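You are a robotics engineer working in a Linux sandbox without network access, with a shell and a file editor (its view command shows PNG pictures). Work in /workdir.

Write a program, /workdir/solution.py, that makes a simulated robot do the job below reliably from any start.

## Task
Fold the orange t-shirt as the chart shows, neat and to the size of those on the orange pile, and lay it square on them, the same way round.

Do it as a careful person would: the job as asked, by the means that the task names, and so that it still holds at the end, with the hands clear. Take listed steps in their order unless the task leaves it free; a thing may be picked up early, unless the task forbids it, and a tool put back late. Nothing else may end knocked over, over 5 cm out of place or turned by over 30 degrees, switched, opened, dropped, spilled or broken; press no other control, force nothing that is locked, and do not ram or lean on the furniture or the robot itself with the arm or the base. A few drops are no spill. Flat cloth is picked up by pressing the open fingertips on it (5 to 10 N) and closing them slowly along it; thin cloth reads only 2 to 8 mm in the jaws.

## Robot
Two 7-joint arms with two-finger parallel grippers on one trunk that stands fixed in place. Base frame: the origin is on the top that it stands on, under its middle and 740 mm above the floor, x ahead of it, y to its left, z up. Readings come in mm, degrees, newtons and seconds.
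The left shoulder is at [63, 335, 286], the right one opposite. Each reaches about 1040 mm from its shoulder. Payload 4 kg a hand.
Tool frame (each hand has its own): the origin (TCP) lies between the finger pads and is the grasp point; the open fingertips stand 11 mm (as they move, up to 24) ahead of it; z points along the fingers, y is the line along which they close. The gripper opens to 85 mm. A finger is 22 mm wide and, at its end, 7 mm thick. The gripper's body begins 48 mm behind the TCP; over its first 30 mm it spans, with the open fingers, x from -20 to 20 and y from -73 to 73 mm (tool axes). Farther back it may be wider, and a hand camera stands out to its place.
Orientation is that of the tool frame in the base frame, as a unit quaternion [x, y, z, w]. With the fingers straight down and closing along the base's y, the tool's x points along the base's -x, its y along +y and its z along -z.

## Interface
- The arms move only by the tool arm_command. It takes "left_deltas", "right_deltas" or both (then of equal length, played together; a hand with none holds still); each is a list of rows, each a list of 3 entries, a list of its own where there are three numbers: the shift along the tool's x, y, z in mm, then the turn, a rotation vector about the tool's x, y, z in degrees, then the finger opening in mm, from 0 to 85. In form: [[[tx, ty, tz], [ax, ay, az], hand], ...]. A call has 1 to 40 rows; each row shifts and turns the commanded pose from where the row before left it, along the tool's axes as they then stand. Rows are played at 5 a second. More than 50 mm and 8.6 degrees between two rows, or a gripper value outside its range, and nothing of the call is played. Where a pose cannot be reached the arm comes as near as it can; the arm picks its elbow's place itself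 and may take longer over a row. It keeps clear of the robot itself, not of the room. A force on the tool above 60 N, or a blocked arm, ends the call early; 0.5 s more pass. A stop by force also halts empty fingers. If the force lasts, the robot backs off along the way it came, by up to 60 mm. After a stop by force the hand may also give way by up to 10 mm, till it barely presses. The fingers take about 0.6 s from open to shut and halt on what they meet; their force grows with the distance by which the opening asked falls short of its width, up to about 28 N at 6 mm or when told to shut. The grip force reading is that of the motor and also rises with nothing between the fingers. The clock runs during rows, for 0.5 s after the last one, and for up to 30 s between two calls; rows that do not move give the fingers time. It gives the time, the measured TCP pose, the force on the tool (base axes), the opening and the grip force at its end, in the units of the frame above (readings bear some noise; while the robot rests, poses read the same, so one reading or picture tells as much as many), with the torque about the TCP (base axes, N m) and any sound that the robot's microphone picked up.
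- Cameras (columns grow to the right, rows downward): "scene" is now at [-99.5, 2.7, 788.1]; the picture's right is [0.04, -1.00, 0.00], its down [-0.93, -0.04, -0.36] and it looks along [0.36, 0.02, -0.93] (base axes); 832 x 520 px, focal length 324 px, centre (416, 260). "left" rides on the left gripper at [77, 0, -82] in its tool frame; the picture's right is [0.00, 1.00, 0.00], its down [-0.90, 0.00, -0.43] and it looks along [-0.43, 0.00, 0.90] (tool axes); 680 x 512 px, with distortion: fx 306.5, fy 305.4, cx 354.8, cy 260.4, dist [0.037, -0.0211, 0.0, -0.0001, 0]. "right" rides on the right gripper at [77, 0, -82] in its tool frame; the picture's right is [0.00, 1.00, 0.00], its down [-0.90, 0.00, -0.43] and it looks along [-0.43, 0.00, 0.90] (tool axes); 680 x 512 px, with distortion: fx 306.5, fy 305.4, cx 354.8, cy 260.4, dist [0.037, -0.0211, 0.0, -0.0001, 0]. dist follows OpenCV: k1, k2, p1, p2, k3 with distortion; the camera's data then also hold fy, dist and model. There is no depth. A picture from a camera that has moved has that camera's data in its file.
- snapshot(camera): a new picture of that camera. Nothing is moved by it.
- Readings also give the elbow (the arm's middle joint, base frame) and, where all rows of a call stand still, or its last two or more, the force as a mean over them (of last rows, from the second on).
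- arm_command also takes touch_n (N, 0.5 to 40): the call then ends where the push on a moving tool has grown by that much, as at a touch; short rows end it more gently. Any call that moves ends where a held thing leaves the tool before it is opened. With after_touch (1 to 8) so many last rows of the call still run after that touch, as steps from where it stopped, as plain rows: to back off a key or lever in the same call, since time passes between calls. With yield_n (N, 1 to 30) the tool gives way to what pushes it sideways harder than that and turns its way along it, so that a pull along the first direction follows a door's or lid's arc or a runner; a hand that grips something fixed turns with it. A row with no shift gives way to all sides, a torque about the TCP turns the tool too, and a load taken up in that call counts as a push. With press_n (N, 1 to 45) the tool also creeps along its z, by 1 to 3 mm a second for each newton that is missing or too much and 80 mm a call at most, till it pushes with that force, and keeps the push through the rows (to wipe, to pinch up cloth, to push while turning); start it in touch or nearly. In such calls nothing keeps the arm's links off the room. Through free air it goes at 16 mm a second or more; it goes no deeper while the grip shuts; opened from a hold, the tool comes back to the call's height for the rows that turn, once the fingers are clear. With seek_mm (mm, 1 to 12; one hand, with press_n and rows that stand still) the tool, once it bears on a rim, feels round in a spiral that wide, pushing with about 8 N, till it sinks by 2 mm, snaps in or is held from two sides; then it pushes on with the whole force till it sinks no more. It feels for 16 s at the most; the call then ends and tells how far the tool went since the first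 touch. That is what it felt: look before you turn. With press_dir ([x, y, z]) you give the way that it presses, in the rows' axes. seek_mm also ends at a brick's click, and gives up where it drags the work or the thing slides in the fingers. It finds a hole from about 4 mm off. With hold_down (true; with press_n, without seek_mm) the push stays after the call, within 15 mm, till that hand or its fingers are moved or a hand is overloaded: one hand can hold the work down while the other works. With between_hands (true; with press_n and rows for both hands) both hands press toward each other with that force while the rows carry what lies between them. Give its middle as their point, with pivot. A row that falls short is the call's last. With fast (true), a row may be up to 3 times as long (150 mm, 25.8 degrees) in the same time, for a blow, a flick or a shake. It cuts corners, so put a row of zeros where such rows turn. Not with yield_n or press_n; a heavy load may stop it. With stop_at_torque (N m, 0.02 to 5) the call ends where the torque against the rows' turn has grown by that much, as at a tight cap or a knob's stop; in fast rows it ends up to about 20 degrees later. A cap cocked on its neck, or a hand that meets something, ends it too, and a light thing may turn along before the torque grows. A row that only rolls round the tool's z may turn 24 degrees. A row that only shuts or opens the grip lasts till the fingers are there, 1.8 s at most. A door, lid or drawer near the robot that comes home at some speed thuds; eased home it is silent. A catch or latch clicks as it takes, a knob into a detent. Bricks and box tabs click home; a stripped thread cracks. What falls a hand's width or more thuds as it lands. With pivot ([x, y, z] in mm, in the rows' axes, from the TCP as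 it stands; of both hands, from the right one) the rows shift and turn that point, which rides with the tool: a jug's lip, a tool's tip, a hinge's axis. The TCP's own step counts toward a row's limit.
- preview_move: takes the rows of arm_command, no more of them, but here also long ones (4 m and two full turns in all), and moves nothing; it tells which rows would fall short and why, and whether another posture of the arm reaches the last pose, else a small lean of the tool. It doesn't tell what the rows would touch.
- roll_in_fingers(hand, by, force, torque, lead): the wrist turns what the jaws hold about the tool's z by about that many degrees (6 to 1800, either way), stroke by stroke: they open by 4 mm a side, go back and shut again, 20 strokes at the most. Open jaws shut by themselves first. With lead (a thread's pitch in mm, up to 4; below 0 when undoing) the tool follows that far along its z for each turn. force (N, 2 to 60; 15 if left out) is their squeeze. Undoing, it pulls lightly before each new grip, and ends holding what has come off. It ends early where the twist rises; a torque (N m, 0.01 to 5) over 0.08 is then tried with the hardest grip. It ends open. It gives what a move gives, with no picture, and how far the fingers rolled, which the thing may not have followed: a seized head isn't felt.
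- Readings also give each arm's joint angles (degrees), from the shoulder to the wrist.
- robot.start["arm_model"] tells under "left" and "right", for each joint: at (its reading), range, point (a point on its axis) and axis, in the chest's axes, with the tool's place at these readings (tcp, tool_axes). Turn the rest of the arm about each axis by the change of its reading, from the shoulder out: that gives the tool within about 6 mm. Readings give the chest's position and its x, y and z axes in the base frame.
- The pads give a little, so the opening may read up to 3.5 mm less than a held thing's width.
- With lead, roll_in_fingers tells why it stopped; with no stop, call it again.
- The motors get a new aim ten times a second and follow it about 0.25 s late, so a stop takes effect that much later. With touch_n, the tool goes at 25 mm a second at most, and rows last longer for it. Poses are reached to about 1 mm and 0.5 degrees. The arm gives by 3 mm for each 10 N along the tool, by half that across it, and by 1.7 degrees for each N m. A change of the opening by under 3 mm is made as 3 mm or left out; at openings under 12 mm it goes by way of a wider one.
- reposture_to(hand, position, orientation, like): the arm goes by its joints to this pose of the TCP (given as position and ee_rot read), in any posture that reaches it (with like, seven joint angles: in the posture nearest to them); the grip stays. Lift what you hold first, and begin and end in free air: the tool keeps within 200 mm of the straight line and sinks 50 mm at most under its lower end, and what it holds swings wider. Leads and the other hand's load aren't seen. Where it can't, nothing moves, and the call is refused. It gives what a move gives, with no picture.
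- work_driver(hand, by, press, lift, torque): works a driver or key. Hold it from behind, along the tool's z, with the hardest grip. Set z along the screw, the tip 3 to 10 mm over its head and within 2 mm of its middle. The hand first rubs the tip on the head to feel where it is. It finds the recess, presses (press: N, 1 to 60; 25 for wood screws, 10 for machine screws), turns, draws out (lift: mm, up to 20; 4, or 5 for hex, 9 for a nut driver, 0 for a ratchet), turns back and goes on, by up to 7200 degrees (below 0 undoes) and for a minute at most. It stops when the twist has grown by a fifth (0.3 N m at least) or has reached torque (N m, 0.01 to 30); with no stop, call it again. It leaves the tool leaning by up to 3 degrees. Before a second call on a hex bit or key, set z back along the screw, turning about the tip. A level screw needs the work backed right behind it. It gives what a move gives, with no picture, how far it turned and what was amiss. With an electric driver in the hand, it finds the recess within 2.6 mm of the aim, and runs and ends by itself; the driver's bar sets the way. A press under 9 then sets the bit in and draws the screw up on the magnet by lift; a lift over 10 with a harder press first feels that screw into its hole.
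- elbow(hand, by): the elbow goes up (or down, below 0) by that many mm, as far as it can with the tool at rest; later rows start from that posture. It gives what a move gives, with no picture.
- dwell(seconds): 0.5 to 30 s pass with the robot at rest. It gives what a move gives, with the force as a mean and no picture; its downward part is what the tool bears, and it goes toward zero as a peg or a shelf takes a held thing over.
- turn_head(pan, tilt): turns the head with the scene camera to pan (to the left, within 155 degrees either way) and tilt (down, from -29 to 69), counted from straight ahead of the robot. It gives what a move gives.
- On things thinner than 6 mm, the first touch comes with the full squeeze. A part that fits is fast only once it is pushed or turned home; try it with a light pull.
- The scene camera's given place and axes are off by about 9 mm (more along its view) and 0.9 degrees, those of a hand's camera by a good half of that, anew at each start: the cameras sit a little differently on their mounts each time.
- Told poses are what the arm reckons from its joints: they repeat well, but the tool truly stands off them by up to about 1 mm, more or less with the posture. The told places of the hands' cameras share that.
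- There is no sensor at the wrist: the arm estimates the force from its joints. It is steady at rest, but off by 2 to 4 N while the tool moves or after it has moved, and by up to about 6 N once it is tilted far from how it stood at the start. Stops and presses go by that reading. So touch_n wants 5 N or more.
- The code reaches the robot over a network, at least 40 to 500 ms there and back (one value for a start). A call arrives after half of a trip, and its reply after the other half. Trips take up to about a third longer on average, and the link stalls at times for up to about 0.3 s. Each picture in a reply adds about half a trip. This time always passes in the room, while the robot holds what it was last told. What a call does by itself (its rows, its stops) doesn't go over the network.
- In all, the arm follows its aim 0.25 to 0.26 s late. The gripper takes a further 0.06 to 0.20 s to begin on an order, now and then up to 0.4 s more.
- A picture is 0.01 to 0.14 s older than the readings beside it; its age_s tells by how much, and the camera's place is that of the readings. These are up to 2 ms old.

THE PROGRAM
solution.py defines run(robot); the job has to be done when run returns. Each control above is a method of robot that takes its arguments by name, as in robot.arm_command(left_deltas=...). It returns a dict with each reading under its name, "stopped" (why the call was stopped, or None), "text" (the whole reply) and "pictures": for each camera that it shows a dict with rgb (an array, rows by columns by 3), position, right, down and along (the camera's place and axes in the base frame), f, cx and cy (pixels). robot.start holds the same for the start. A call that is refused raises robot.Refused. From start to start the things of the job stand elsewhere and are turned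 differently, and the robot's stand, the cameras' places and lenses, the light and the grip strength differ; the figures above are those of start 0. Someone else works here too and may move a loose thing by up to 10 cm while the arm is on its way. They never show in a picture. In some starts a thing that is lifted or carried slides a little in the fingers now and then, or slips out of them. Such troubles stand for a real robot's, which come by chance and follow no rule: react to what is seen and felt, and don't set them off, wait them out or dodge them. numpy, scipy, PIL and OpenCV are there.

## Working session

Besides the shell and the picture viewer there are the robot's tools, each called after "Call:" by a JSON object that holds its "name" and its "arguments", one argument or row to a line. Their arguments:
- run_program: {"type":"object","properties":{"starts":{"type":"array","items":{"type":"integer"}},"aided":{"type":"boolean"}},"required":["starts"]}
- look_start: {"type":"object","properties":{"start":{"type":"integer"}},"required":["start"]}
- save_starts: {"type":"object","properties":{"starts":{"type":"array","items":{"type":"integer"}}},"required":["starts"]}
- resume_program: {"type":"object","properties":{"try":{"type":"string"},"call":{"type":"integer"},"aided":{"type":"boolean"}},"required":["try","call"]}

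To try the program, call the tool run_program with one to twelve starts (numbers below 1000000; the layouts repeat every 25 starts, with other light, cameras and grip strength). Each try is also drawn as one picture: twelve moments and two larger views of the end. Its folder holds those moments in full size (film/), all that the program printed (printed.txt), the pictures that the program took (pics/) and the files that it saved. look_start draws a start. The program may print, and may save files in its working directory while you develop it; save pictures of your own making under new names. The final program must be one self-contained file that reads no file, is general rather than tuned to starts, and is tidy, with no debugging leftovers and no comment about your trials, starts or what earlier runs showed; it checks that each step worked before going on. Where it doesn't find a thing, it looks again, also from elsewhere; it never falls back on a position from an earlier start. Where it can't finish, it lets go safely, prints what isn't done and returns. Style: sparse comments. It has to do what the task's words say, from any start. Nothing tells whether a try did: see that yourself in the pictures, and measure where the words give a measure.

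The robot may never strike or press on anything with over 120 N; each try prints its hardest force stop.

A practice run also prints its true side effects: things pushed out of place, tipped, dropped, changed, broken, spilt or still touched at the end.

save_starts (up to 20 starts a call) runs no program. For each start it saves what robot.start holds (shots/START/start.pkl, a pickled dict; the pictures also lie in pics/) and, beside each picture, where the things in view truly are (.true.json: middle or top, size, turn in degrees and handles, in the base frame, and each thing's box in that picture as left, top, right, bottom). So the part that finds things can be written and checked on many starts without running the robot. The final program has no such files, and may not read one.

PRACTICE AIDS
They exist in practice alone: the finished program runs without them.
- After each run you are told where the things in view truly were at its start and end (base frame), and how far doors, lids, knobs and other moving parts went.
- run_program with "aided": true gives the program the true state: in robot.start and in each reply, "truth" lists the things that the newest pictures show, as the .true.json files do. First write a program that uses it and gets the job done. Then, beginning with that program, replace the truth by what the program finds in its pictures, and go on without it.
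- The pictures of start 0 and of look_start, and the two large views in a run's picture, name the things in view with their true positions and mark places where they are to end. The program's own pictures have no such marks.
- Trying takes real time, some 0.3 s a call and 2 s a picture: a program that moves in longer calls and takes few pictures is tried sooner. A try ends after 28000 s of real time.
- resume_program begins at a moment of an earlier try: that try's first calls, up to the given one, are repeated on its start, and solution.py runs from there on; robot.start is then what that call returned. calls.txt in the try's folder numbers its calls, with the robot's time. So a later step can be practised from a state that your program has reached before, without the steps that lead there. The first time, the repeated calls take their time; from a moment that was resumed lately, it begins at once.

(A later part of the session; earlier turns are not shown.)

Call:
{"name": "run_program", "arguments": {
  "starts": [2,4,7,10,12,13,0,9,11,14,18,20],
  "aided": true
}}

```text
start 2: the program ran to its end; ended at 205 s after 67 calls; force stops 0; side effects: none; picture: runs/012_start2/film.png
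truly, at the start (base frame, mm): orange t-shirt middle [177.0, -177.0, 23.0], its own corners (two of the hem, then the upper outer ends) [[353.0, -46.0, 2.0], [296.0, -369.0, 2.0], [77.0, -212.0, 1.0], [79.0, -128.0, 1.0]], the middle of its top edge [113.0, -197.0, 35.0], 37% lying open; folded orange t-shirt middle [225.0, -543.0, 31.0], turned 103.0 degrees; folded orange t-shirt middle [225.0, -553.0, 10.0], turned 100.0 degrees
truly, at the end (base frame, mm): orange t-shirt middle [222.0, -535.0, 54.0], its own corners (two of the hem, then the upper outer ends) [[159.0, -668.0, 16.0], [124.0, -454.0, 40.0], [160.0, -565.0, 47.0], [158.0, -581.0, 46.0]], the middle of its top edge [98.0, -547.0, 35.0], 33% lying open; folded orange t-shirt middle [225.0, -543.0, 31.0], turned 103.0 degrees; folded orange t-shirt middle [225.0, -553.0, 10.0], turned 100.0 degrees

start 4: the program ran to its end; ended at 160 s after 67 calls; force stops 0; side effects: none; picture: runs/012_start4/film.png
truly, at the start (base frame, mm): orange t-shirt middle [153.0, -183.0, 23.0], its own corners (two of the hem, then the upper outer ends) [[317.0, -39.0, 2.0], [286.0, -365.0, 2.0], [55.0, -226.0, 1.0], [50.0, -142.0, 1.0]], the middle of its top edge [90.0, -208.0, 35.0], 38% lying open; folded orange t-shirt middle [148.0, -612.0, 31.0], turned 115.0 degrees; folded orange t-shirt middle [151.0, -615.0, 10.0], turned 112.0 degrees
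truly, at the end (base frame, mm): orange t-shirt middle [-1.0, -664.0, 35.0], its own corners (two of the hem, then the upper outer ends) [[105.0, -748.0, 9.0], [10.0, -581.0, 35.0], [10.0, -639.0, 26.0], [60.0, -701.0, 15.0]], the middle of its top edge [0.0, -629.0, 2.0], 21% lying open; folded orange t-shirt middle [148.0, -612.0, 31.0], turned 115.0 degrees; folded orange t-shirt middle [151.0, -615.0, 10.0], turned 112.0 degrees

start 7: the program ran to its end; ended at 224 s after 66 calls; force stops 0; side effects: none; picture: runs/012_start7/film.png
truly, at the start (base frame, mm): orange t-shirt middle [116.0, -187.0, 23.0], its own corners (two of the hem, then the upper outer ends) [[260.0, -23.0, 2.0], [272.0, -350.0, 2.0], [25.0, -243.0, 1.0], [9.0, -161.0, 1.0]], the middle of its top edge [58.0, -221.0, 35.0], 38% lying open; folded orange t-shirt middle [210.0, -549.0, 31.0], turned 69.0 degrees; folded orange t-shirt middle [211.0, -555.0, 10.0], turned 67.0 degrees
truly, at the end (base frame, mm): orange t-shirt middle [224.0, -557.0, 54.0], its own corners (two of the hem, then the upper outer ends) [[107.0, -586.0, 48.0], [181.0, -419.0, 51.0], [160.0, -573.0, 49.0], [197.0, -535.0, 50.0]], the middle of its top edge [103.0, -513.0, 43.0], 30% lying open; folded orange t-shirt middle [210.0, -549.0, 31.0], turned 69.0 degrees; folded orange t-shirt middle [211.0, -555.0, 10.0], turned 67.0 degrees

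start 10: the program ran to its end; ended at 167 s after 66 calls; force stops 0; side effects: none; picture: runs/012_start10/film.png
truly, at the start (base frame, mm): orange t-shirt middle [155.0, -205.0, 23.0], its own corners (two of the hem, then the upper outer ends) [[340.0, -89.0, 2.0], [257.0, -406.0, 2.0], [52.0, -232.0, 1.0], [60.0, -148.0, 1.0]], the middle of its top edge [89.0, -220.0, 35.0], 38% lying open; folded orange t-shirt middle [165.0, -574.0, 31.0], turned 67.0 degrees; folded orange t-shirt middle [166.0, -582.0, 10.0], turned 64.0 degrees
truly, at the end (base frame, mm): orange t-shirt middle [7.0, -544.0, 35.0], its own corners (two of the hem, then the upper outer ends) [[37.0, -666.0, 2.0], [87.0, -481.0, 43.0], [35.0, -587.0, 42.0], [30.0, -547.0, 30.0]], the middle of its top edge [15.0, -558.0, 2.0], 20% lying open; folded orange t-shirt middle [165.0, -574.0, 31.0], turned 67.0 degrees; folded orange t-shirt middle [166.0, -582.0, 10.0], turned 64.0 degrees

start 12: the program ran to its end; ended at 211 s after 67 calls; force stops 0; side effects: none; picture: runs/012_start12/film.png
truly, at the start (base frame, mm): orange t-shirt middle [133.0, -163.0, 23.0], its own corners (two of the hem, then the upper outer ends) [[332.0, -71.0, 2.0], [209.0, -375.0, 2.0], [27.0, -176.0, 1.0], [47.0, -95.0, 1.0]], the middle of its top edge [66.0, -169.0, 35.0], 37% lying open; folded orange t-shirt middle [187.0, -602.0, 31.0], turned 74.0 degrees; folded orange t-shirt middle [189.0, -604.0, 10.0], turned 72.0 degrees
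truly, at the end (base frame, mm): orange t-shirt middle [188.0, -600.0, 51.0], its own corners (two of the hem, then the upper outer ends) [[76.0, -686.0, 11.0], [166.0, -478.0, 38.0], [118.0, -603.0, 48.0], [82.0, -632.0, 45.0]], the middle of its top edge [74.0, -537.0, 34.0], 35% lying open; folded orange t-shirt middle [187.0, -602.0, 31.0], turned 74.0 degrees; folded orange t-shirt middle [189.0, -604.0, 10.0], turned 72.0 degrees

start 13: the program ran to its end; ended at 190 s after 66 calls; force stops 0; side effects: none; picture: runs/012_start13/film.png
truly, at the start (base frame, mm): orange t-shirt middle [163.0, -154.0, 23.0], its own corners (two of the hem, then the upper outer ends) [[293.0, 21.0, 2.0], [332.0, -305.0, 2.0], [77.0, -217.0, 1.0], [55.0, -136.0, 1.0]], the middle of its top edge [108.0, -192.0, 35.0], 38% lying open; folded orange t-shirt middle [215.0, -557.0, 31.0], turned 109.0 degrees; folded orange t-shirt middle [217.0, -565.0, 10.0], turned 106.0 degrees
truly, at the end (base frame, mm): orange t-shirt middle [105.0, -602.0, 57.0], its own corners (two of the hem, then the upper outer ends) [[171.0, -692.0, 11.0], [110.0, -536.0, 43.0], [132.0, -590.0, 49.0], [135.0, -622.0, 42.0]], the middle of its top edge [78.0, -601.0, 2.0], 16% lying open; folded orange t-shirt middle [215.0, -557.0, 31.0], turned 109.0 degrees; folded orange t-shirt middle [217.0, -565.0, 10.0], turned 106.0 degrees

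start 0: the program ran to its end; ended at 212 s after 68 calls; force stops 0; side effects: race tee is still touched; picture: runs/012_start0/film.png
truly, at the start (base frame, mm): orange t-shirt middle [66.0, -145.0, 23.0], its own corners (two of the hem, then the upper outer ends) [[191.0, 34.0, 2.0], [239.0, -290.0, 2.0], [-18.0, -210.0, 1.0], [-43.0, -130.0, 1.0]], the middle of its top edge [12.0, -184.0, 34.0], 38% lying open; folded orange t-shirt middle [114.0, -535.0, 31.0], turned 108.0 degrees; folded orange t-shirt middle [116.0, -544.0, 10.0], turned 105.0 degrees
truly, at the end (base frame, mm): orange t-shirt middle [44.0, -506.0, 65.0], its own corners (two of the hem, then the upper outer ends) [[76.0, -647.0, 52.0], [30.0, -446.0, 3.0], [26.0, -483.0, 53.0], [53.0, -550.0, 43.0]], the middle of its top edge [4.0, -528.0, 43.0], 20% lying open; folded orange t-shirt middle [114.0, -535.0, 31.0], turned 108.0 degrees; folded orange t-shirt middle [116.0, -544.0, 10.0], turned 105.0 degrees

start 9: the program ran to its end; ended at 178 s after 68 calls; force stops 0; side effects: none; picture: runs/012_start9/film.png
truly, at the start (base frame, mm): orange t-shirt middle [82.0, -166.0, 23.0], its own corners (two of the hem, then the upper outer ends) [[221.0, 3.0, 2.0], [243.0, -324.0, 2.0], [-7.0, -224.0, 1.0], [-25.0, -142.0, 1.0]], the middle of its top edge [25.0, -201.0, 35.0], 38% lying open; folded orange t-shirt middle [149.0, -533.0, 31.0], turned 78.0 degrees; folded orange t-shirt middle [151.0, -532.0, 10.0], turned 76.0 degrees
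truly, at the end (base frame, mm): orange t-shirt middle [2.0, -516.0, 35.0], its own corners (two of the hem, then the upper outer ends) [[50.0, -624.0, 42.0], [102.0, -428.0, 43.0], [58.0, -410.0, 43.0], [-25.0, -544.0, 48.0]], the middle of its top edge [44.0, -499.0, 45.0], 23% lying open; folded orange t-shirt middle [149.0, -533.0, 31.0], turned 78.0 degrees; folded orange t-shirt middle [151.0, -532.0, 10.0], turned 76.0 degrees

start 11: the program ran to its end; ended at 207 s after 69 calls; force stops 0; side effects: race tee is still touched; picture: runs/012_start11/film.png
truly, at the start (base frame, mm): orange t-shirt middle [96.0, -185.0, 23.0], its own corners (two of the hem, then the upper outer ends) [[229.0, -12.0, 2.0], [262.0, -339.0, 2.0], [9.0, -247.0, 1.0], [-12.0, -165.0, 1.0]], the middle of its top edge [40.0, -222.0, 35.0], 38% lying open; folded orange t-shirt middle [119.0, -541.0, 31.0], turned 118.0 degrees; folded orange t-shirt middle [122.0, -543.0, 10.0], turned 115.0 degrees
truly, at the end (base frame, mm): orange t-shirt middle [112.0, -483.0, 69.0], its own corners (two of the hem, then the upper outer ends) [[159.0, -618.0, 43.0], [105.0, -401.0, 2.0], [101.0, -469.0, 47.0], [134.0, -586.0, 58.0]], the middle of its top edge [92.0, -460.0, 43.0], 16% lying open; folded orange t-shirt middle [119.0, -541.0, 31.0], turned 118.0 degrees; folded orange t-shirt middle [122.0, -543.0, 10.0], turned 115.0 degrees

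start 14: the program ran to its end; ended at 178 s after 68 calls; force stops 0; side effects: none; picture: runs/012_start14/film.png
truly, at the start (base frame, mm): orange t-shirt middle [120.0, -146.0, 23.0], its own corners (two of the hem, then the upper outer ends) [[277.0, 6.0, 2.0], [263.0, -321.0, 2.0], [25.0, -194.0, 1.0], [16.0, -111.0, 1.0]], the middle of its top edge [59.0, -175.0, 35.0], 38% lying open; folded orange t-shirt middle [198.0, -560.0, 31.0], turned 97.0 degrees; folded orange t-shirt middle [198.0, -568.0, 10.0], turned 95.0 degrees
truly, at the end (base frame, mm): orange t-shirt middle [122.0, -594.0, 73.0], its own corners (two of the hem, then the upper outer ends) [[121.0, -702.0, 2.0], [123.0, -483.0, 43.0], [134.0, -524.0, 42.0], [130.0, -676.0, 56.0]], the middle of its top edge [87.0, -611.0, 43.0], 16% lying open; folded orange t-shirt middle [198.0, -560.0, 31.0], turned 97.0 degrees; folded orange t-shirt middle [198.0, -568.0, 10.0], turned 95.0 degrees

start 18: the program ran to its end; ended at 204 s after 67 calls; force stops 0; side effects: none; picture: runs/012_start18/film.png
truly, at the start (base frame, mm): orange t-shirt middle [121.0, -178.0, 23.0], its own corners (two of the hem, then the upper outer ends) [[313.0, -73.0, 2.0], [211.0, -385.0, 2.0], [16.0, -199.0, 1.0], [30.0, -116.0, 1.0]], the middle of its top edge [54.0, -189.0, 35.0], 37% lying open; folded orange t-shirt middle [223.0, -596.0, 31.0], turned 70.0 degrees; folded orange t-shirt middle [224.0, -602.0, 10.0], turned 67.0 degrees
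truly, at the end (base frame, mm): orange t-shirt middle [232.0, -591.0, 53.0], its own corners (two of the hem, then the upper outer ends) [[118.0, -627.0, 46.0], [195.0, -466.0, 30.0], [164.0, -580.0, 51.0], [186.0, -591.0, 51.0]], the middle of its top edge [108.0, -550.0, 41.0], 31% lying open; folded orange t-shirt middle [223.0, -596.0, 31.0], turned 70.0 degrees; folded orange t-shirt middle [224.0, -602.0, 10.0], turned 67.0 degrees

start 20: the program ran to its end; ended at 166 s after 67 calls; force stops 0; side effects: none; picture: runs/012_start20/film.png
truly, at the start (base frame, mm): orange t-shirt middle [61.0, -161.0, 23.0], its own corners (two of the hem, then the upper outer ends) [[209.0, 0.0, 2.0], [213.0, -328.0, 2.0], [-31.0, -215.0, 1.0], [-45.0, -132.0, 1.0]], the middle of its top edge [2.0, -193.0, 35.0], 38% lying open; folded orange t-shirt middle [124.0, -547.0, 31.0], turned 94.0 degrees; folded orange t-shirt middle [124.0, -553.0, 10.0], turned 91.0 degrees
truly, at the end (base frame, mm): orange t-shirt middle [67.0, -556.0, 70.0], its own corners (two of the hem, then the upper outer ends) [[88.0, -659.0, 16.0], [122.0, -441.0, 34.0], [103.0, -484.0, 47.0], [100.0, -600.0, 51.0]], the middle of its top edge [81.0, -561.0, 43.0], 20% lying open; folded orange t-shirt middle [124.0, -547.0, 31.0], turned 94.0 degrees; folded orange t-shirt middle [124.0, -553.0, 10.0], turned 91.0 degrees
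```

```bash
cd /workdir; python dev/grid.py 012 2,4,7,10,12,13 1,2,3,4,5,6 0.75; cp pics/t.png pics/t1.png; python dev/grid.py 012 0,9,11,14,18,20 1,2,3,4,5,6 0.75; cp pics/t.png pics/t2.png
```

```text
(no output)
```

View /workdir/pics/t1.png

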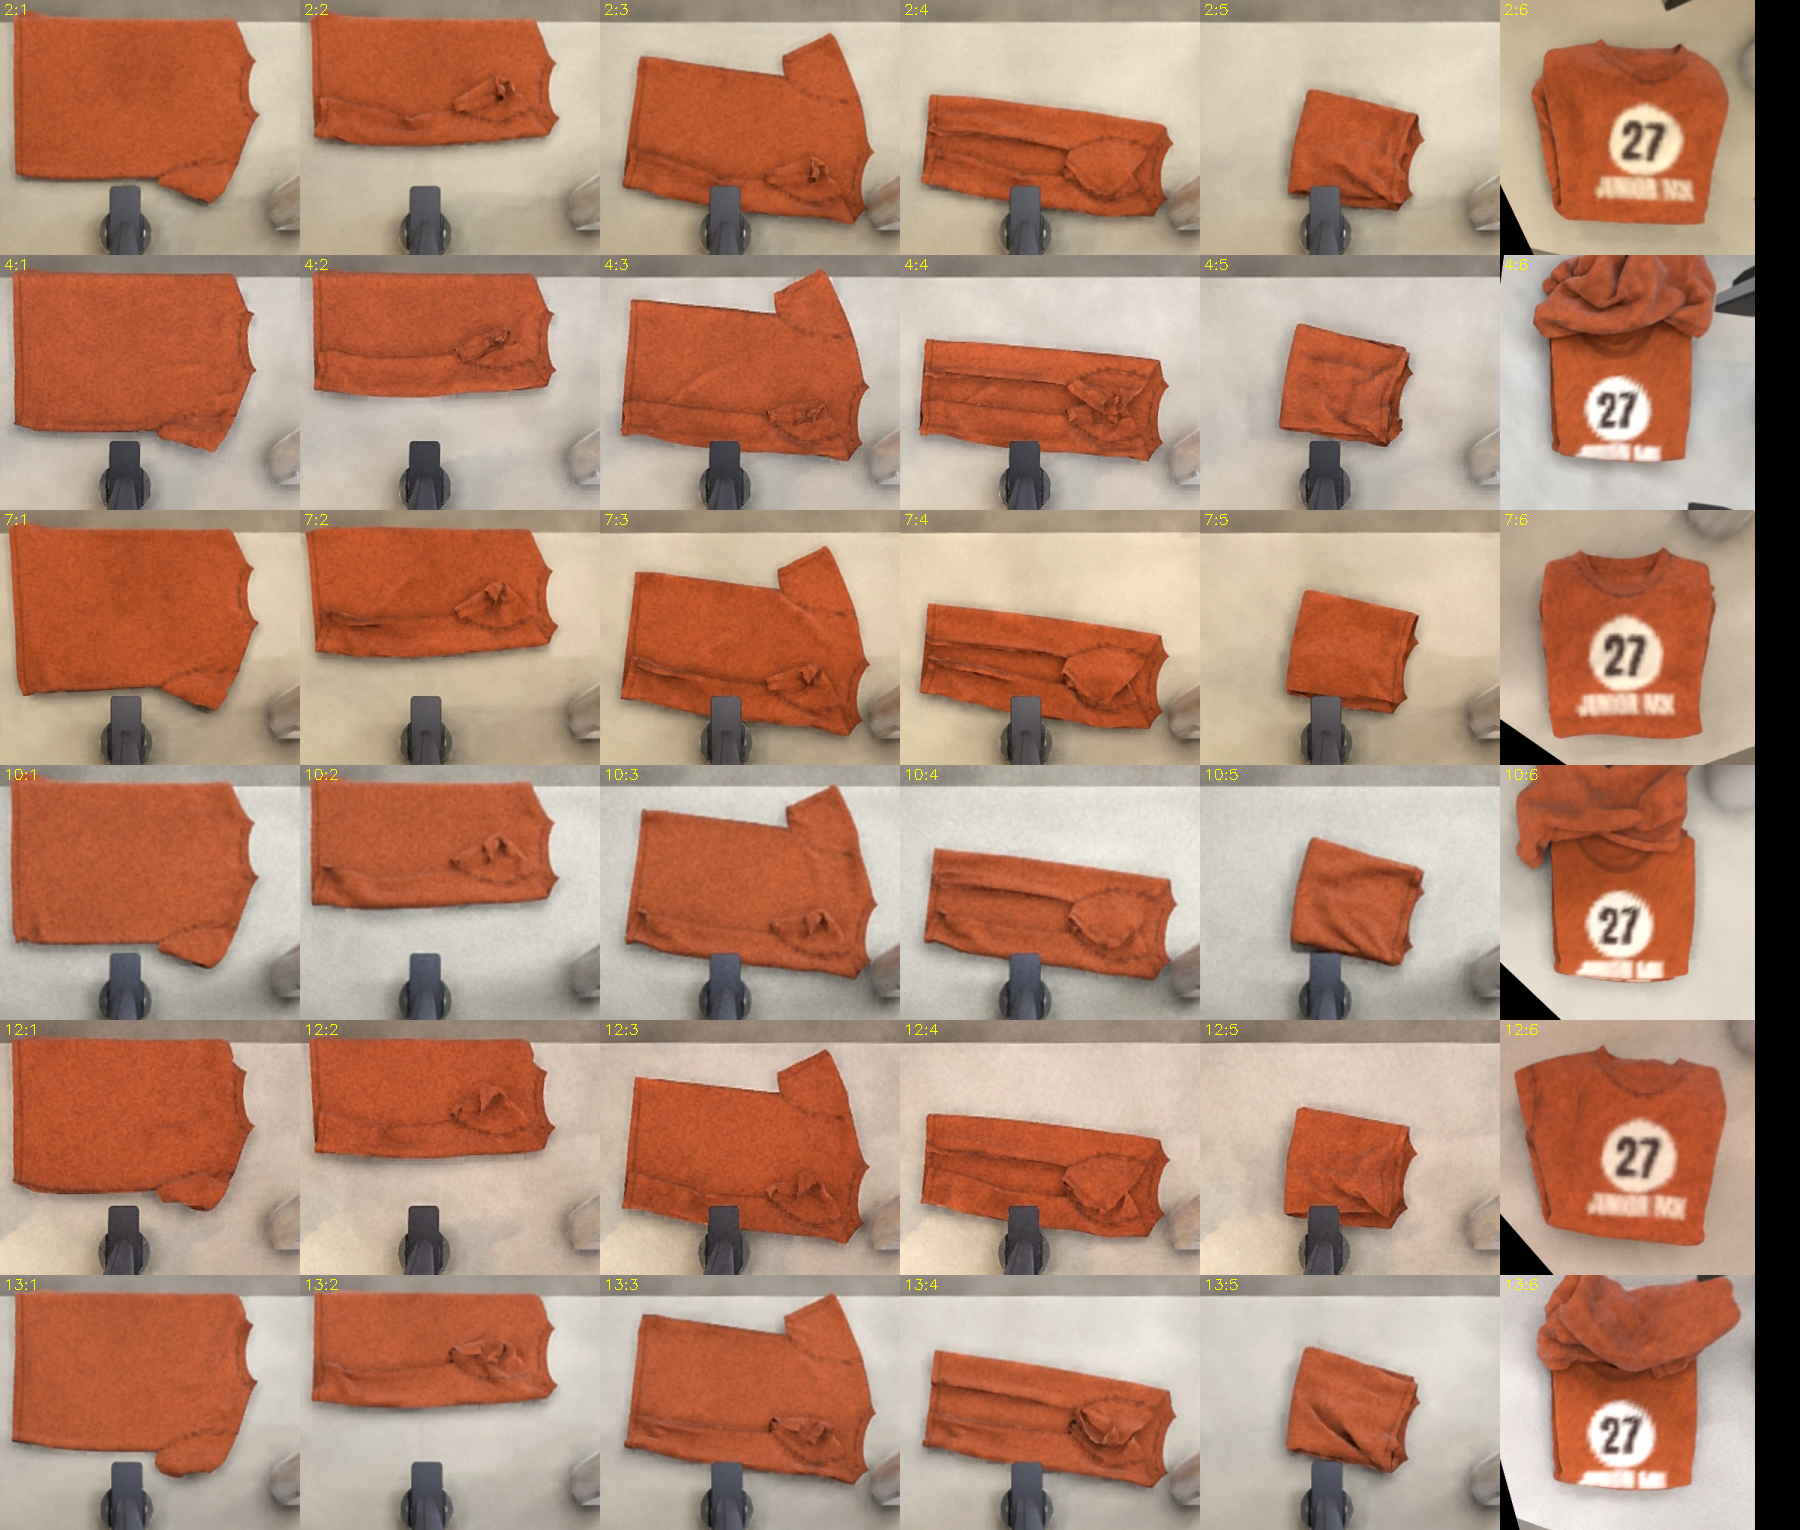

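View /workdir/pics/t2.png

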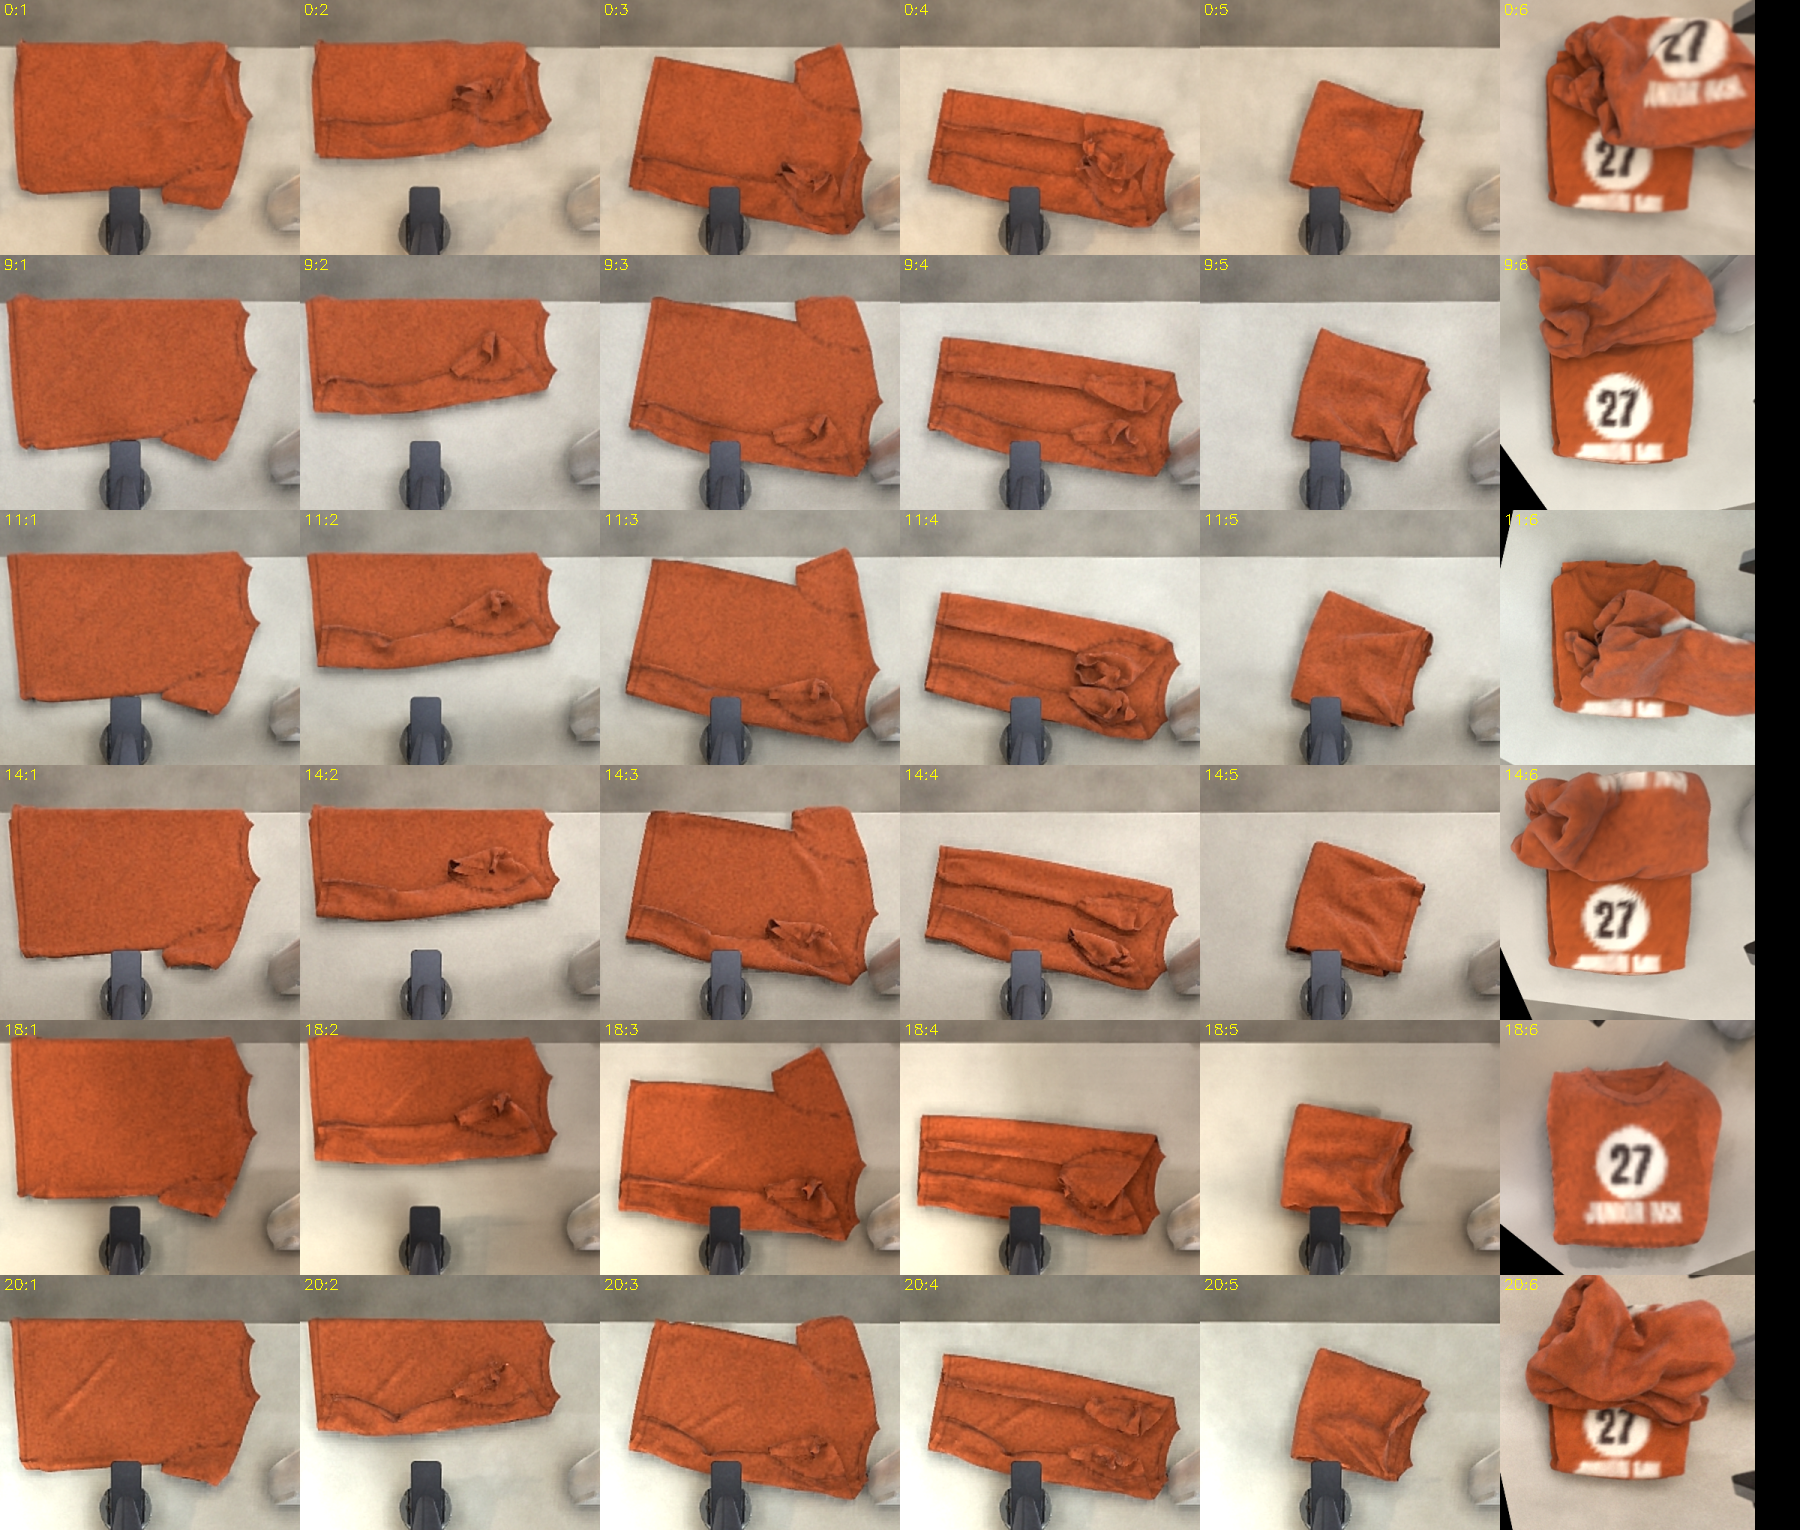

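```bash
cd /workdir; for s in 2 7 4 10 13; do echo == $s; sed -n '/^package/,$p' runs/012_start$s/log.txt | cut -c1-260; done
```

```text
== 2
package [221 -99] [471 116]
grasp cost 54 {'left': [261, 30, 14, -9, -35, 6], 'right': [93, 63, 11, 180, -15, 0]}
t=168.0 r=1115  | l [263,32,63,-10,-35,6] e3/0 F[2,-2,0] w43.6 g0 | r [95,64,61,180,-16,0] e1/0 F[0,1,-3] w43.9 g0
t=169.0 r=1121  | l [261,31,17,-10,-36,6] e1/0 F[0,-1,1] w43.6 g0 | r [94,63,14,180,-16,0] e1/0 F[1,0,0] w43.9 g0
t=176.4 r=1237  | l [258,31,15,-10,-35,6] e4/0 F[1,-2,7] w7.5 g10 | r [93,64,11,180,-16,0] e4/0 F[2,0,7] w6.8 g5
t=184.9 r=1333  | l [86,-488,310,102,-29,-34] e5/0 F[0,1,-1] w4.4 g30 | r [125,-655,312,286,-28,-18] e3/0 F[1,0,-1] w2.9 g29
t=190.3 r=1417  | l [311,-435,68,103,-31,-43] e1/0 F[0,1,1] w4.4 g30 | r [348,-604,68,293,-36,-24] e2/1 F[1,1,-1] w2.9 g30
t=192.2 r=1431  | l [309,-436,69,103,-31,-43] e2/0 F[1,0,-1] w28.3 g0 | r [348,-604,68,293,-36,-24] e0/0 F[1,1,-1] w27.9 g0
t=193.4 r=1438  | l [338,-412,87,103,-31,-43] e1/0 F[0,1,0] w28.3 g0 | r [380,-589,90,293,-36,-24] e1/0 F[0,0,0] w27.9 g0
t=196.8 r=1442  | l [452,49,301,150,0,0] e2/0 F[2,-2,1] w28.3 g0
t=202.5 r=1448  | r [244,-567,260,128,0,0] e1/0 F[-1,0,2] w85.2 g0
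## 6 t=None [[159, -668, 16], [124, -454, 40], [160, -565, 47], [158, -581, 46]] [98, -547, 35] top 78.0 c [[319, -418, 61], [97, -433, 28], [139, -674, 53], [352, -614, 56]]
t=205.1 r=1452  | r [402,-502,200,128,0,0] e1/0 F[0,0,-2] w85.2 g0
== 7
package [225 -92] [472 129]
grasp cost 12 {'left': [271, 40, 13, -8, -31, 4], 'right': [131, 67, 8, 181, 0, 0]}
   plan strain 12 knot 27/28 pair (4, 4) at [275, 53, 77, -3, -31, 4, 140, 51, 77, 181, 0, 0]
t=182.2 r=1225  | l [268,40,66,-9,-32,4] e3/1 F[0,0,0] w44.0 g0 | r [132,68,58,182,0,0] e1/0 F[0,0,1] w44.0 g0
t=183.6 r=1233  | l [271,41,17,-8,-32,4] e1/0 F[2,0,-2] w44.0 g0 | r [133,68,12,182,0,0] e1/0 F[0,0,1] w44.0 g0
t=190.9 r=1340  | l [269,40,13,-8,-31,4] e4/0 F[2,0,7] w8.1 g8 | r [133,69,9,182,0,0] e3/1 F[-1,0,7] w8.5 g16
t=199.8 r=1427  | l [120,-437,312,69,-15,-39] e4/0 F[2,0,1] w4.4 g40 | r [70,-570,314,258,-10,-7] e2/0 F[2,-1,0] w7.8 g13
t=209.2 r=1519  | l [337,-521,66,70,-11,-42] e2/0 F[2,1,4] w4.4 g41 | r [284,-654,63,259,-11,4] e2/0 F[0,1,0] w7.8 g12
t=210.9 r=1539  | l [337,-521,65,70,-11,-42] e1/0 F[1,-1,0] w28.5 g0 | r [284,-654,63,259,-11,4] e0/0 F[-1,0,-1] w27.8 g0
t=212.6 r=1552  | l [356,-506,86,70,-11,-42] e0/0 F[0,0,0] w28.5 g0 | r [304,-661,93,259,-11,4] e0/0 F[-2,-2,-1] w27.8 g0
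t=216.5 r=1560  | l [450,51,298,150,0,0] e2/0 F[1,2,1] w28.5 g0
t=221.2 r=1566  | r [227,-574,260,124,0,0] e1/0 F[0,-2,0] w85.1 g0
## 6 t=None [[107, -586, 48], [181, -419, 51], [160, -573, 49], [197, -535, 50]] [103, -513, 43] top 74.0 c [[155, -410, 48], [76, -614, 47], [300, -682, 60], [361, -503, 57]]
t=223.5 r=1570  | r [380,-614,200,124,0,0] e1/0 F[1,-1,1] w85.1 g0
== 4
package [225 -93] [472 124]
grasp cost 28 {'left': [300, 53, 13, -7, -27, 3], 'right': [142, 80, 8, 162, 0, 0]}
t=134.0 r=804  | l [302,53,63,-7,-28,3] e1/0 F[0,0,-1] w44.3 g0 | r [143,80,57,162,0,0] e1/0 F[-1,0,1] w44.3 g0
t=135.0 r=811  | l [301,53,17,-8,-28,4] e0/0 F[0,0,2] w44.3 g0 | r [143,82,11,163,0,0] e1/0 F[-1,0,0] w45.0 g0
t=136.7 r=843  | l [295,32,13,-8,-28,4] e5/0 F[0,1,5] w6.8 g21 | r [140,62,9,163,0,0] e3/1 F[0,2,6] w4.3 g21
t=145.6 r=965  | l [75,-558,314,115,-30,-51] e26/5 F[1,0,-1] w5.6 g21 !!SHORT q[65,60,-37,40,-14,40,0] | r [116,-714,319,280,-26,-27] e4/0 F[-1,1,0] w3.1 g21
   TEXT ['left hand out of reach, approached as far as the arm can: row 40 (row 40: the arm would meet the other arm; short by 24.0 mm and 5.0 degrees)']
t=146.4 r=972  | l [71,-560,315,115,-31,-52] e75/17 F[0,-2,-2] w5.6 g21 !!SHORT q[65,60,-38,40,-14,40,0] | r [97,-726,315,278,-28,-29] e28/4 F[-2,2,0] w3.1 g21 !!SHORT q[49,-14,90,115,57,77,119]
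   TEXT ['left hand out of reach, approached as far as the arm can: row 1 (row 1: the arm would meet the other arm; short by 45.0 mm and 8.0 degrees)']
t=148.1 r=996  | l [14,-586,282,114,-41,-54] e308/33 F[0,-1,-2] w5.6 g21 !!SHORT q[67,69,-46,37,-18,37,9] | r [72,-737,278,272,-26,-28] e314/21 F[-1,1,1] w3.1 g20 !!SHORT q[48,-16,96,119,60,70,113]
   TEXT ['left hand out of reach, approached as far as the arm can: row 4 (row 4: the arm would meet the other arm; short by 12.0 mm and 2.0 degrees)']
t=149.3 r=1018  | l [13,-586,281,113,-41,-54] e0/0 F[-1,0,-2] w28.5 g0 | r [72,-737,278,272,-26,-28] e0/0 F[-1,0,1] w28.5 g0
t=151.4 r=1030  | l [44,-557,294,113,-41,-54] e1/0 F[1,0,-2] w28.5 g0 | r [97,-717,303,272,-26,-28] e1/0 F[-1,-1,0] w28.5 g0
t=152.3 r=1032  | l [44,-555,294,114,-41,-54] e729/77 F[1,0,-3] w28.5 g0 !!SHORT q[61,66,-48,46,-20,35,12]
   TEXT ['left hand out of reach, approached as far as the arm can: row 1 (row 1: the arm would meet the other arm; short by 42.0 mm and 4.0 degrees)']
t=157.2 r=1037  | r [157,-640,259,107,0,0] e1/0 F[-2,0,-1] w84.9 g0
## 6 t=None [[105, -748, 9], [10, -581, 35], [10, -639, 26], [60, -701, 15]] [0, -629, 2] top 100.0 c [[31, -540, 47], [-101, -608, 4], [48, -784, 9], [132, -750, 32]]
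t=159.9 r=1042  | r [313,-535,199,108,0,0] e1/0 F[-1,-1,0] w84.9 g0
== 10
package [227 -96] [472 124]
grasp cost 8 {'left': [291, 23, 13, -9, -27, 4], 'right': [134, 56, 8, 170, 0, 0]}
t=136.4 r=864  | l [291,23,62,-10,-27,5] e1/0 F[1,3,2] w56.0 g0 | r [135,55,56,170,0,-1] e3/1 F[1,0,1] w56.0 g0
t=138.2 r=878  | l [293,23,17,-10,-27,5] e2/0 F[-1,3,0] w56.0 g0 | r [135,56,12,170,0,0] e1/0 F[2,0,0] w56.0 g0
t=140.4 r=921  | l [284,-5,11,-10,-27,5] e7/0 F[2,4,8] w7.2 g23 | r [131,32,10,171,0,1] e4/1 F[1,3,8] w7.5 g27
t=149.1 r=1054  | l [86,-451,314,67,-21,-28] e3/1 F[0,3,-1] w6.4 g20 | r [18,-603,316,246,-11,-10] e2/1 F[1,1,-1] w6.8 g25
t=153.9 r=1111  | l [86,-450,298,67,-21,-27] e328/18 F[0,1,-2] w6.4 g20 !!SHORT q[68,58,-44,29,14,74,26] | r [19,-602,296,245,-11,-9] e328/12 F[1,1,-2] w6.8 g25 !!SHORT q[-51,-14,25,117,20,70,136]
   TEXT ['left hand out of reach, approached as far as the arm can: row 1 (row 1: the arm would meet the other arm; short by 5.0 mm and 0.0 degrees)']
t=155.3 r=1130  | l [86,-450,298,67,-21,-27] e0/0 F[0,2,-1] w28.3 g0 | r [19,-602,296,245,-11,-9] e0/0 F[1,0,-2] w27.9 g0
t=157.2 r=1138  | l [110,-443,322,67,-21,-28] e1/0 F[1,2,0] w28.3 g0 | r [38,-604,325,245,-11,-9] e1/0 F[2,1,-2] w27.9 g0
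t=160.6 r=1142  | l [450,50,298,150,0,0] e2/1 F[1,1,1] w28.3 g0
t=164.8 r=1145  | r [178,-601,260,114,0,0] e1/0 F[0,1,-1] w85.2 g0
## 6 t=None [[37, -666, 2], [87, -481, 43], [35, -587, 42], [30, -547, 30]] [15, -558, 2] top 102.0 c [[15, -422, 41], [-101, -571, 42], [40, -690, 16], [131, -481, 46]]
t=167.1 r=1148  | r [331,-647,201,113,0,0] e2/0 F[1,0,0] w85.2 g0
== 13
package [223 -89] [470 122]
grasp cost 32 {'left': [290, 35, 13, -11, -27, 5], 'right': [143, 64, 8, 158, 0, 0]}
t=154.6 r=952  | l [289,35,65,-11,-27,5] e2/0 F[0,0,0] w56.3 g0 | r [142,64,57,159,0,0] e1/0 F[0,-1,2] w56.0 g0
t=155.9 r=959  | l [291,35,17,-11,-28,5] e1/0 F[0,0,0] w56.3 g0 | r [143,64,11,159,0,0] e1/0 F[0,-1,2] w56.3 g0
t=158.5 r=1002  | l [282,9,13,-11,-28,5] e5/0 F[1,2,6] w7.2 g32 | r [138,38,10,159,0,0] e2/1 F[1,2,7] w7.2 g23
t=167.1 r=1119  | l [111,-515,312,108,-19,-46] e39/6 F[0,1,0] w6.5 g33 !!SHORT q[65,52,-30,47,-6,42,-2] | r [144,-657,317,275,-14,-17] e24/3 F[2,0,0] w6.5 g21 !!SHORT q[46,-32,66,109,48,95,109]
   TEXT ['left hand out of reach, approached as far as the arm can: row 37 (row 37: the arm would meet the other arm; short by 11.0 mm and 2.0 degrees)']
t=173.0 r=1187  | l [107,-517,307,109,-20,-46] e309/8 F[-2,0,0] w6.5 g33 !!SHORT q[66,52,-31,48,-6,42,-2] | r [136,-661,301,274,-16,-15] e317/22 F[0,0,1] w6.5 g21 !!SHORT q[-28,-1,28,109,23,70,142]
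   TEXT ['left hand out of reach, approached as far as the arm can: row 1 (row 1: the arm would meet the other arm; short by 13.0 mm and 1.0 degrees)']
t=174.5 r=1207  | l [106,-517,307,109,-20,-46] e0/0 F[-2,0,1] w27.5 g0 | r [136,-661,301,274,-16,-15] e0/0 F[1,0,1] w28.4 g0
t=176.7 r=1221  | l [130,-491,326,109,-20,-46] e0/0 F[-1,1,0] w27.5 g0 | r [158,-648,329,274,-16,-15] e1/0 F[1,-1,1] w28.4 g0
t=181.3 r=1226  | l [451,49,299,150,0,0] e2/0 F[-1,1,0] w27.5 g0
t=186.3 r=1232  | r [232,-582,260,124,0,0] e1/1 F[-1,-1,2] w84.8 g0
## 6 t=None [[171, -692, 11], [110, -536, 43], [132, -590, 49], [135, -622, 42]] [78, -601, 2] top 120.0 c [[135, -502, 52], [19, -542, 13], [85, -705, 5], [194, -683, 26]]
t=189.0 r=1236  | r [388,-498,200,124,0,0] e1/0 F[0,-2,1] w84.8 g0
```

```bash
cd /workdir; for s in 0 11 9 14 20; do echo == $s; sed -n '/^package/,$p' runs/012_start$s/log.txt | cut -c1-260 | sed -n '5,14p'; done; ls runs/012_start2/pics runs/012_start2/film
```

```text
== 0
t=183.0 r=1351  | l [276,11,13,-11,-27,5] e4/0 F[2,0,7] w7.2 g13 | r [121,60,9,169,0,0] e3/1 F[2,-1,7] w7.6 g13
t=191.0 r=1429  | l [129,-442,317,109,-27,-39] e166/31 F[2,3,2] w6.4 g10 !!SHORT q[56,49,-37,52,-11,52,2] | r [153,-611,315,287,-17,-18] e137/20 F[3,3,1] w6.8 g10 !!SHORT q[42,-23,62,113,42,92,118]
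   TEXT ['left hand out of reach, approached as far as the arm can: row 35 (row 35: the arm would meet the other arm; short by 24.0 mm and 4.0 degrees)']
t=197.4 r=1484  | l [37,-471,292,110,-48,-38] e276/9 F[3,3,1] w6.0 g10 !!SHORT q[58,62,-46,46,-20,54,5] | r [63,-640,289,277,-32,-12] e290/18 F[0,2,1] w6.8 g11 !!SHORT q[-51,3,3,114,34,76,139]
   TEXT ['left hand out of reach, approached as far as the arm can: row 6 (row 6: the arm would meet the other arm; short by 18.0 mm and 4.0 degrees)']
t=198.8 r=1499  | l [37,-471,292,110,-48,-38] e0/0 F[3,4,1] w28.0 g0 | r [63,-640,289,277,-32,-12] e0/0 F[0,2,1] w28.0 g0
t=200.9 r=1511  | l [72,-450,307,110,-48,-38] e0/0 F[3,2,3] w28.0 g0 | r [93,-629,313,277,-32,-12] e1/0 F[1,1,1] w28.0 g0
t=204.7 r=1536  | l [451,50,301,150,0,0] e2/0 F[0,1,0] w28.0 g0
t=210.0 r=1571  | r [121,-564,260,105,0,0] e1/0 F[0,-1,2] w85.2 g0
## 6 t=None [[76, -647, 52], [30, -446, 3], [26, -483, 53], [53, -550, 43]] [4, -528, 43] top 130.0 c [[84, -384, 53], [-39, -436, 62], [16, -647, 46], [97, -642, 50]]
== 11
t=178.5 r=1296  | l [261,1,13,-14,-31,8] e6/0 F[0,-1,8] w7.9 g17 | r [108,55,11,166,-11,3] e3/0 F[1,-3,7] w7.7 g15
t=187.0 r=1415  | l [122,-443,314,118,-28,-46] e144/30 F[3,0,1] w7.3 g15 !!SHORT q[52,47,-38,64,-20,39,2] | r [195,-596,318,296,-19,-21] e137/20 F[3,-4,2] w6.8 g14 !!SHORT q[-6,-3,25,110,29,80,140]
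   TEXT ['left hand out of reach, approached as far as the arm can: row 35 (row 35: the arm would meet the other arm; short by 8.0 mm and 2.0 degrees)']
t=188.0 r=1423  | l [117,-446,314,119,-29,-46] e166/34 F[3,-1,1] w7.3 g15 !!SHORT q[53,47,-38,64,-20,39,2] | r [149,-620,317,291,-27,-21] e112/17 F[4,-4,1] w6.8 g13 !!SHORT q[-10,-1,28,112,33,81,139]
   TEXT ['left hand out of reach, approached as far as the arm can: row 1 (row 1: the arm would meet the other arm; short by 44.0 mm and 7.0 degrees)']
   plan strain 30 knot 10/26 pair (4, 4) at [-16, -516, 259, 124, -49, -43, 64, -667, 259, 281, -33, -33]
t=190.5 r=1446  | l [112,-449,313,118,-30,-46] e254/5 F[3,-2,0] w7.3 g15 !!SHORT q[53,48,-38,63,-20,39,2] | r [137,-627,312,291,-27,-23] e276/20 F[2,-3,2] w6.8 g14 !!SHORT q[-10,-2,27,115,36,78,137]
   TEXT ['left hand out of reach, approached as far as the arm can: row 1 (row 1: the arm would meet the other arm; short by 15.0 mm and 2.0 degrees)']
t=192.0 r=1460  | l [113,-447,313,119,-30,-46] e2/0 F[2,0,1] w27.9 g0 | r [137,-628,312,291,-27,-23] e1/0 F[2,-6,2] w27.5 g0
t=193.6 r=1471  | l [139,-420,331,119,-30,-46] e1/0 F[3,0,1] w27.9 g0 | r [164,-609,336,291,-27,-23] e1/0 F[1,-7,1] w27.5 g0
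== 9
t=152.5 r=1112  | l [283,-12,14,-12,-28,6] e3/0 F[0,3,4] w8.1 g8 | r [121,35,9,168,0,0] e4/0 F[2,2,7] w8.4 g11
t=160.9 r=1206  | l [96,-432,316,79,-18,-25] e50/21 F[3,2,1] w7.2 g5 !!SHORT q[70,54,-36,28,10,78,15] | r [47,-602,315,256,-12,-12] e38/5 F[0,1,0] w7.5 g8 !!SHORT q[23,-40,47,116,43,101,96]
   TEXT ['left hand out of reach, approached as far as the arm can: row 38 (row 38: the arm would meet the other arm; short by 12.0 mm and 5.0 degrees)']
   plan strain 15 knot 5/19 L ball/cap (1, 1) at [68, -428, 252, 89, -39, -21, 32, -597, 252, 254, -14, -10]
t=162.9 r=1232  | l [93,-432,314,79,-19,-25] e310/8 F[1,3,0] w7.2 g4 !!SHORT q[70,55,-36,28,9,78,15] | r [37,-599,304,255,-13,-12] e315/11 F[0,0,1] w7.5 g8 !!SHORT q[22,-41,48,118,44,100,95]
   TEXT ['left hand out of reach, approached as far as the arm can: row 1 (row 1: the arm would meet the other arm; short by 14.0 mm and 5.0 degrees)']
t=164.3 r=1253  | l [94,-432,314,79,-19,-25] e1/0 F[4,2,3] w27.5 g0 | r [37,-599,304,255,-13,-12] e0/0 F[0,-1,1] w28.4 g0
t=166.3 r=1264  | l [118,-422,339,79,-19,-26] e2/0 F[2,2,0] w28.1 g0 | r [59,-596,333,255,-13,-12] e0/0 F[0,-1,0] w28.4 g0
t=170.6 r=1268  | l [448,50,299,150,0,0] e2/0 F[1,2,0] w28.1 g0
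t=175.1 r=1273  | r [160,-560,259,114,0,0] e1/0 F[0,-1,-1] w84.7 g0
== 14
t=153.2 r=1124  | l [283,4,10,-13,-24,6] e7/1 F[0,2,5] w6.5 g18 | r [112,52,11,167,0,0] e2/1 F[-2,0,9] w6.5 g41
   plan strain 12 knot 1/40 R ball/cap (1, 3) at [282, -4, 37, -13, -24, 5, 108, 42, 37, 167, -2, -1]
t=161.8 r=1245  | l [138,-475,315,97,-20,-34] e73/10 F[-1,0,-2] w4.3 g40 !!SHORT q[66,56,-35,30,3,67,4] | r [143,-658,317,275,-16,-14] e56/6 F[1,3,0] w6.0 g40 !!SHORT q[41,-20,76,107,40,86,122]
   TEXT ['left hand out of reach, approached as far as the arm can: row 38 (row 38: the arm would meet the other arm; short by 19.0 mm and 2.0 degrees)']
t=163.9 r=1273  | l [122,-477,307,97,-21,-33] e295/9 F[-1,-2,-3] w4.3 g41 !!SHORT q[66,57,-35,30,2,67,4] | r [129,-659,306,274,-17,-15] e303/23 F[1,-1,1] w6.0 g41 !!SHORT q[39,-20,75,110,42,85,121]
   TEXT ['left hand out of reach, approached as far as the arm can: row 1 (row 1: the arm would meet the other arm; short by 4.0 mm and 0.0 degrees)']
t=165.5 r=1293  | l [122,-477,307,97,-22,-33] e0/0 F[0,-1,-2] w27.6 g0 | r [129,-659,306,274,-17,-15] e0/0 F[1,-3,1] w28.1 g0
t=166.8 r=1303  | l [147,-459,331,97,-22,-33] e1/0 F[0,0,-2] w27.6 g0 | r [153,-651,334,274,-17,-15] e1/0 F[-3,0,2] w28.1 g0
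t=171.0 r=1308  | l [449,51,301,150,0,0] e2/0 F[3,-2,-1] w27.6 g0
t=175.8 r=1313  | r [213,-585,260,121,0,0] e1/0 F[1,-1,0] w85.2 g0
== 20
t=140.7 r=1036  | l [288,15,16,-13,-23,6] e1/0 F[0,0,1] w44.5 g0 | r [128,55,11,167,0,0] e0/0 F[0,0,2] w44.1 g0
t=142.5 r=1064  | l [282,-6,13,-13,-23,6] e4/0 F[1,2,6] w7.0 g12 | r [123,36,10,167,0,1] e3/0 F[1,2,6] w6.6 g29
t=150.5 r=1167  | l [105,-463,317,94,-33,-32] e110/21 F[0,-3,1] w6.2 g9 !!SHORT q[62,60,-41,28,-4,72,9] | r [86,-636,319,272,-21,-14] e79/10 F[1,1,1] w6.2 g28 !!SHORT q[42,-33,63,112,48,102,108]
   TEXT ['left hand out of reach, approached as far as the arm can: row 36 (row 36: the arm would meet the other arm; short by 25.0 mm and 4.0 degrees)']
t=151.8 r=1186  | l [98,-463,314,94,-34,-32] e279/4 F[0,-4,0] w6.2 g9 !!SHORT q[62,60,-42,30,-4,70,9] | r [73,-637,311,271,-23,-14] e296/11 F[0,3,1] w6.2 g28 !!SHORT q[41,-33,64,114,49,102,107]
   TEXT ['left hand out of reach, approached as far as the arm can: row 1 (row 1: the arm would meet the other arm; short by 13.0 mm and 1.0 degrees)']
t=153.2 r=1204  | l [98,-462,315,94,-34,-32] e1/0 F[0,-2,-1] w28.5 g0 | r [73,-636,311,271,-23,-14] e0/0 F[0,1,0] w27.7 g0
t=154.3 r=1214  | l [129,-446,336,94,-34,-32] e1/0 F[-1,-4,2] w28.5 g0 | r [100,-628,338,271,-23,-14] e1/0 F[0,1,0] w27.7 g0
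t=158.5 r=1218  | l [450,49,300,150,0,0] e1/0 F[0,0,0] w28.5 g0
t=163.5 r=1224  | r [133,-576,260,106,0,0] e0/0 F[1,0,1] w84.6 g0
runs/012_start2/film:
00_0s.png
01_24s.png
02_41s.png
03_53s.png
04_67s.png
05_89s.png
06_105s.png
07_122s.png
08_141s.png
09_149s.png
10_176s.png
11_205s.png

runs/012_start2/pics:
000_left.json
000_left.png
000_right.json
000_right.png
000_scene.json
000_scene.png
016_scene.json
016_scene.png
030_scene.json
030_scene.png
041_scene.json
041_scene.png
055_scene.json
055_scene.png
062_scene.json
062_scene.png
063_scene.json
063_scene.png
072_scene.json
072_scene.png
078_scene.json
078_scene.png
079_right.json
079_right.png
080_left.json
080_left.png
087_right.json
087_right.png
089_right.json
089_right.png
```

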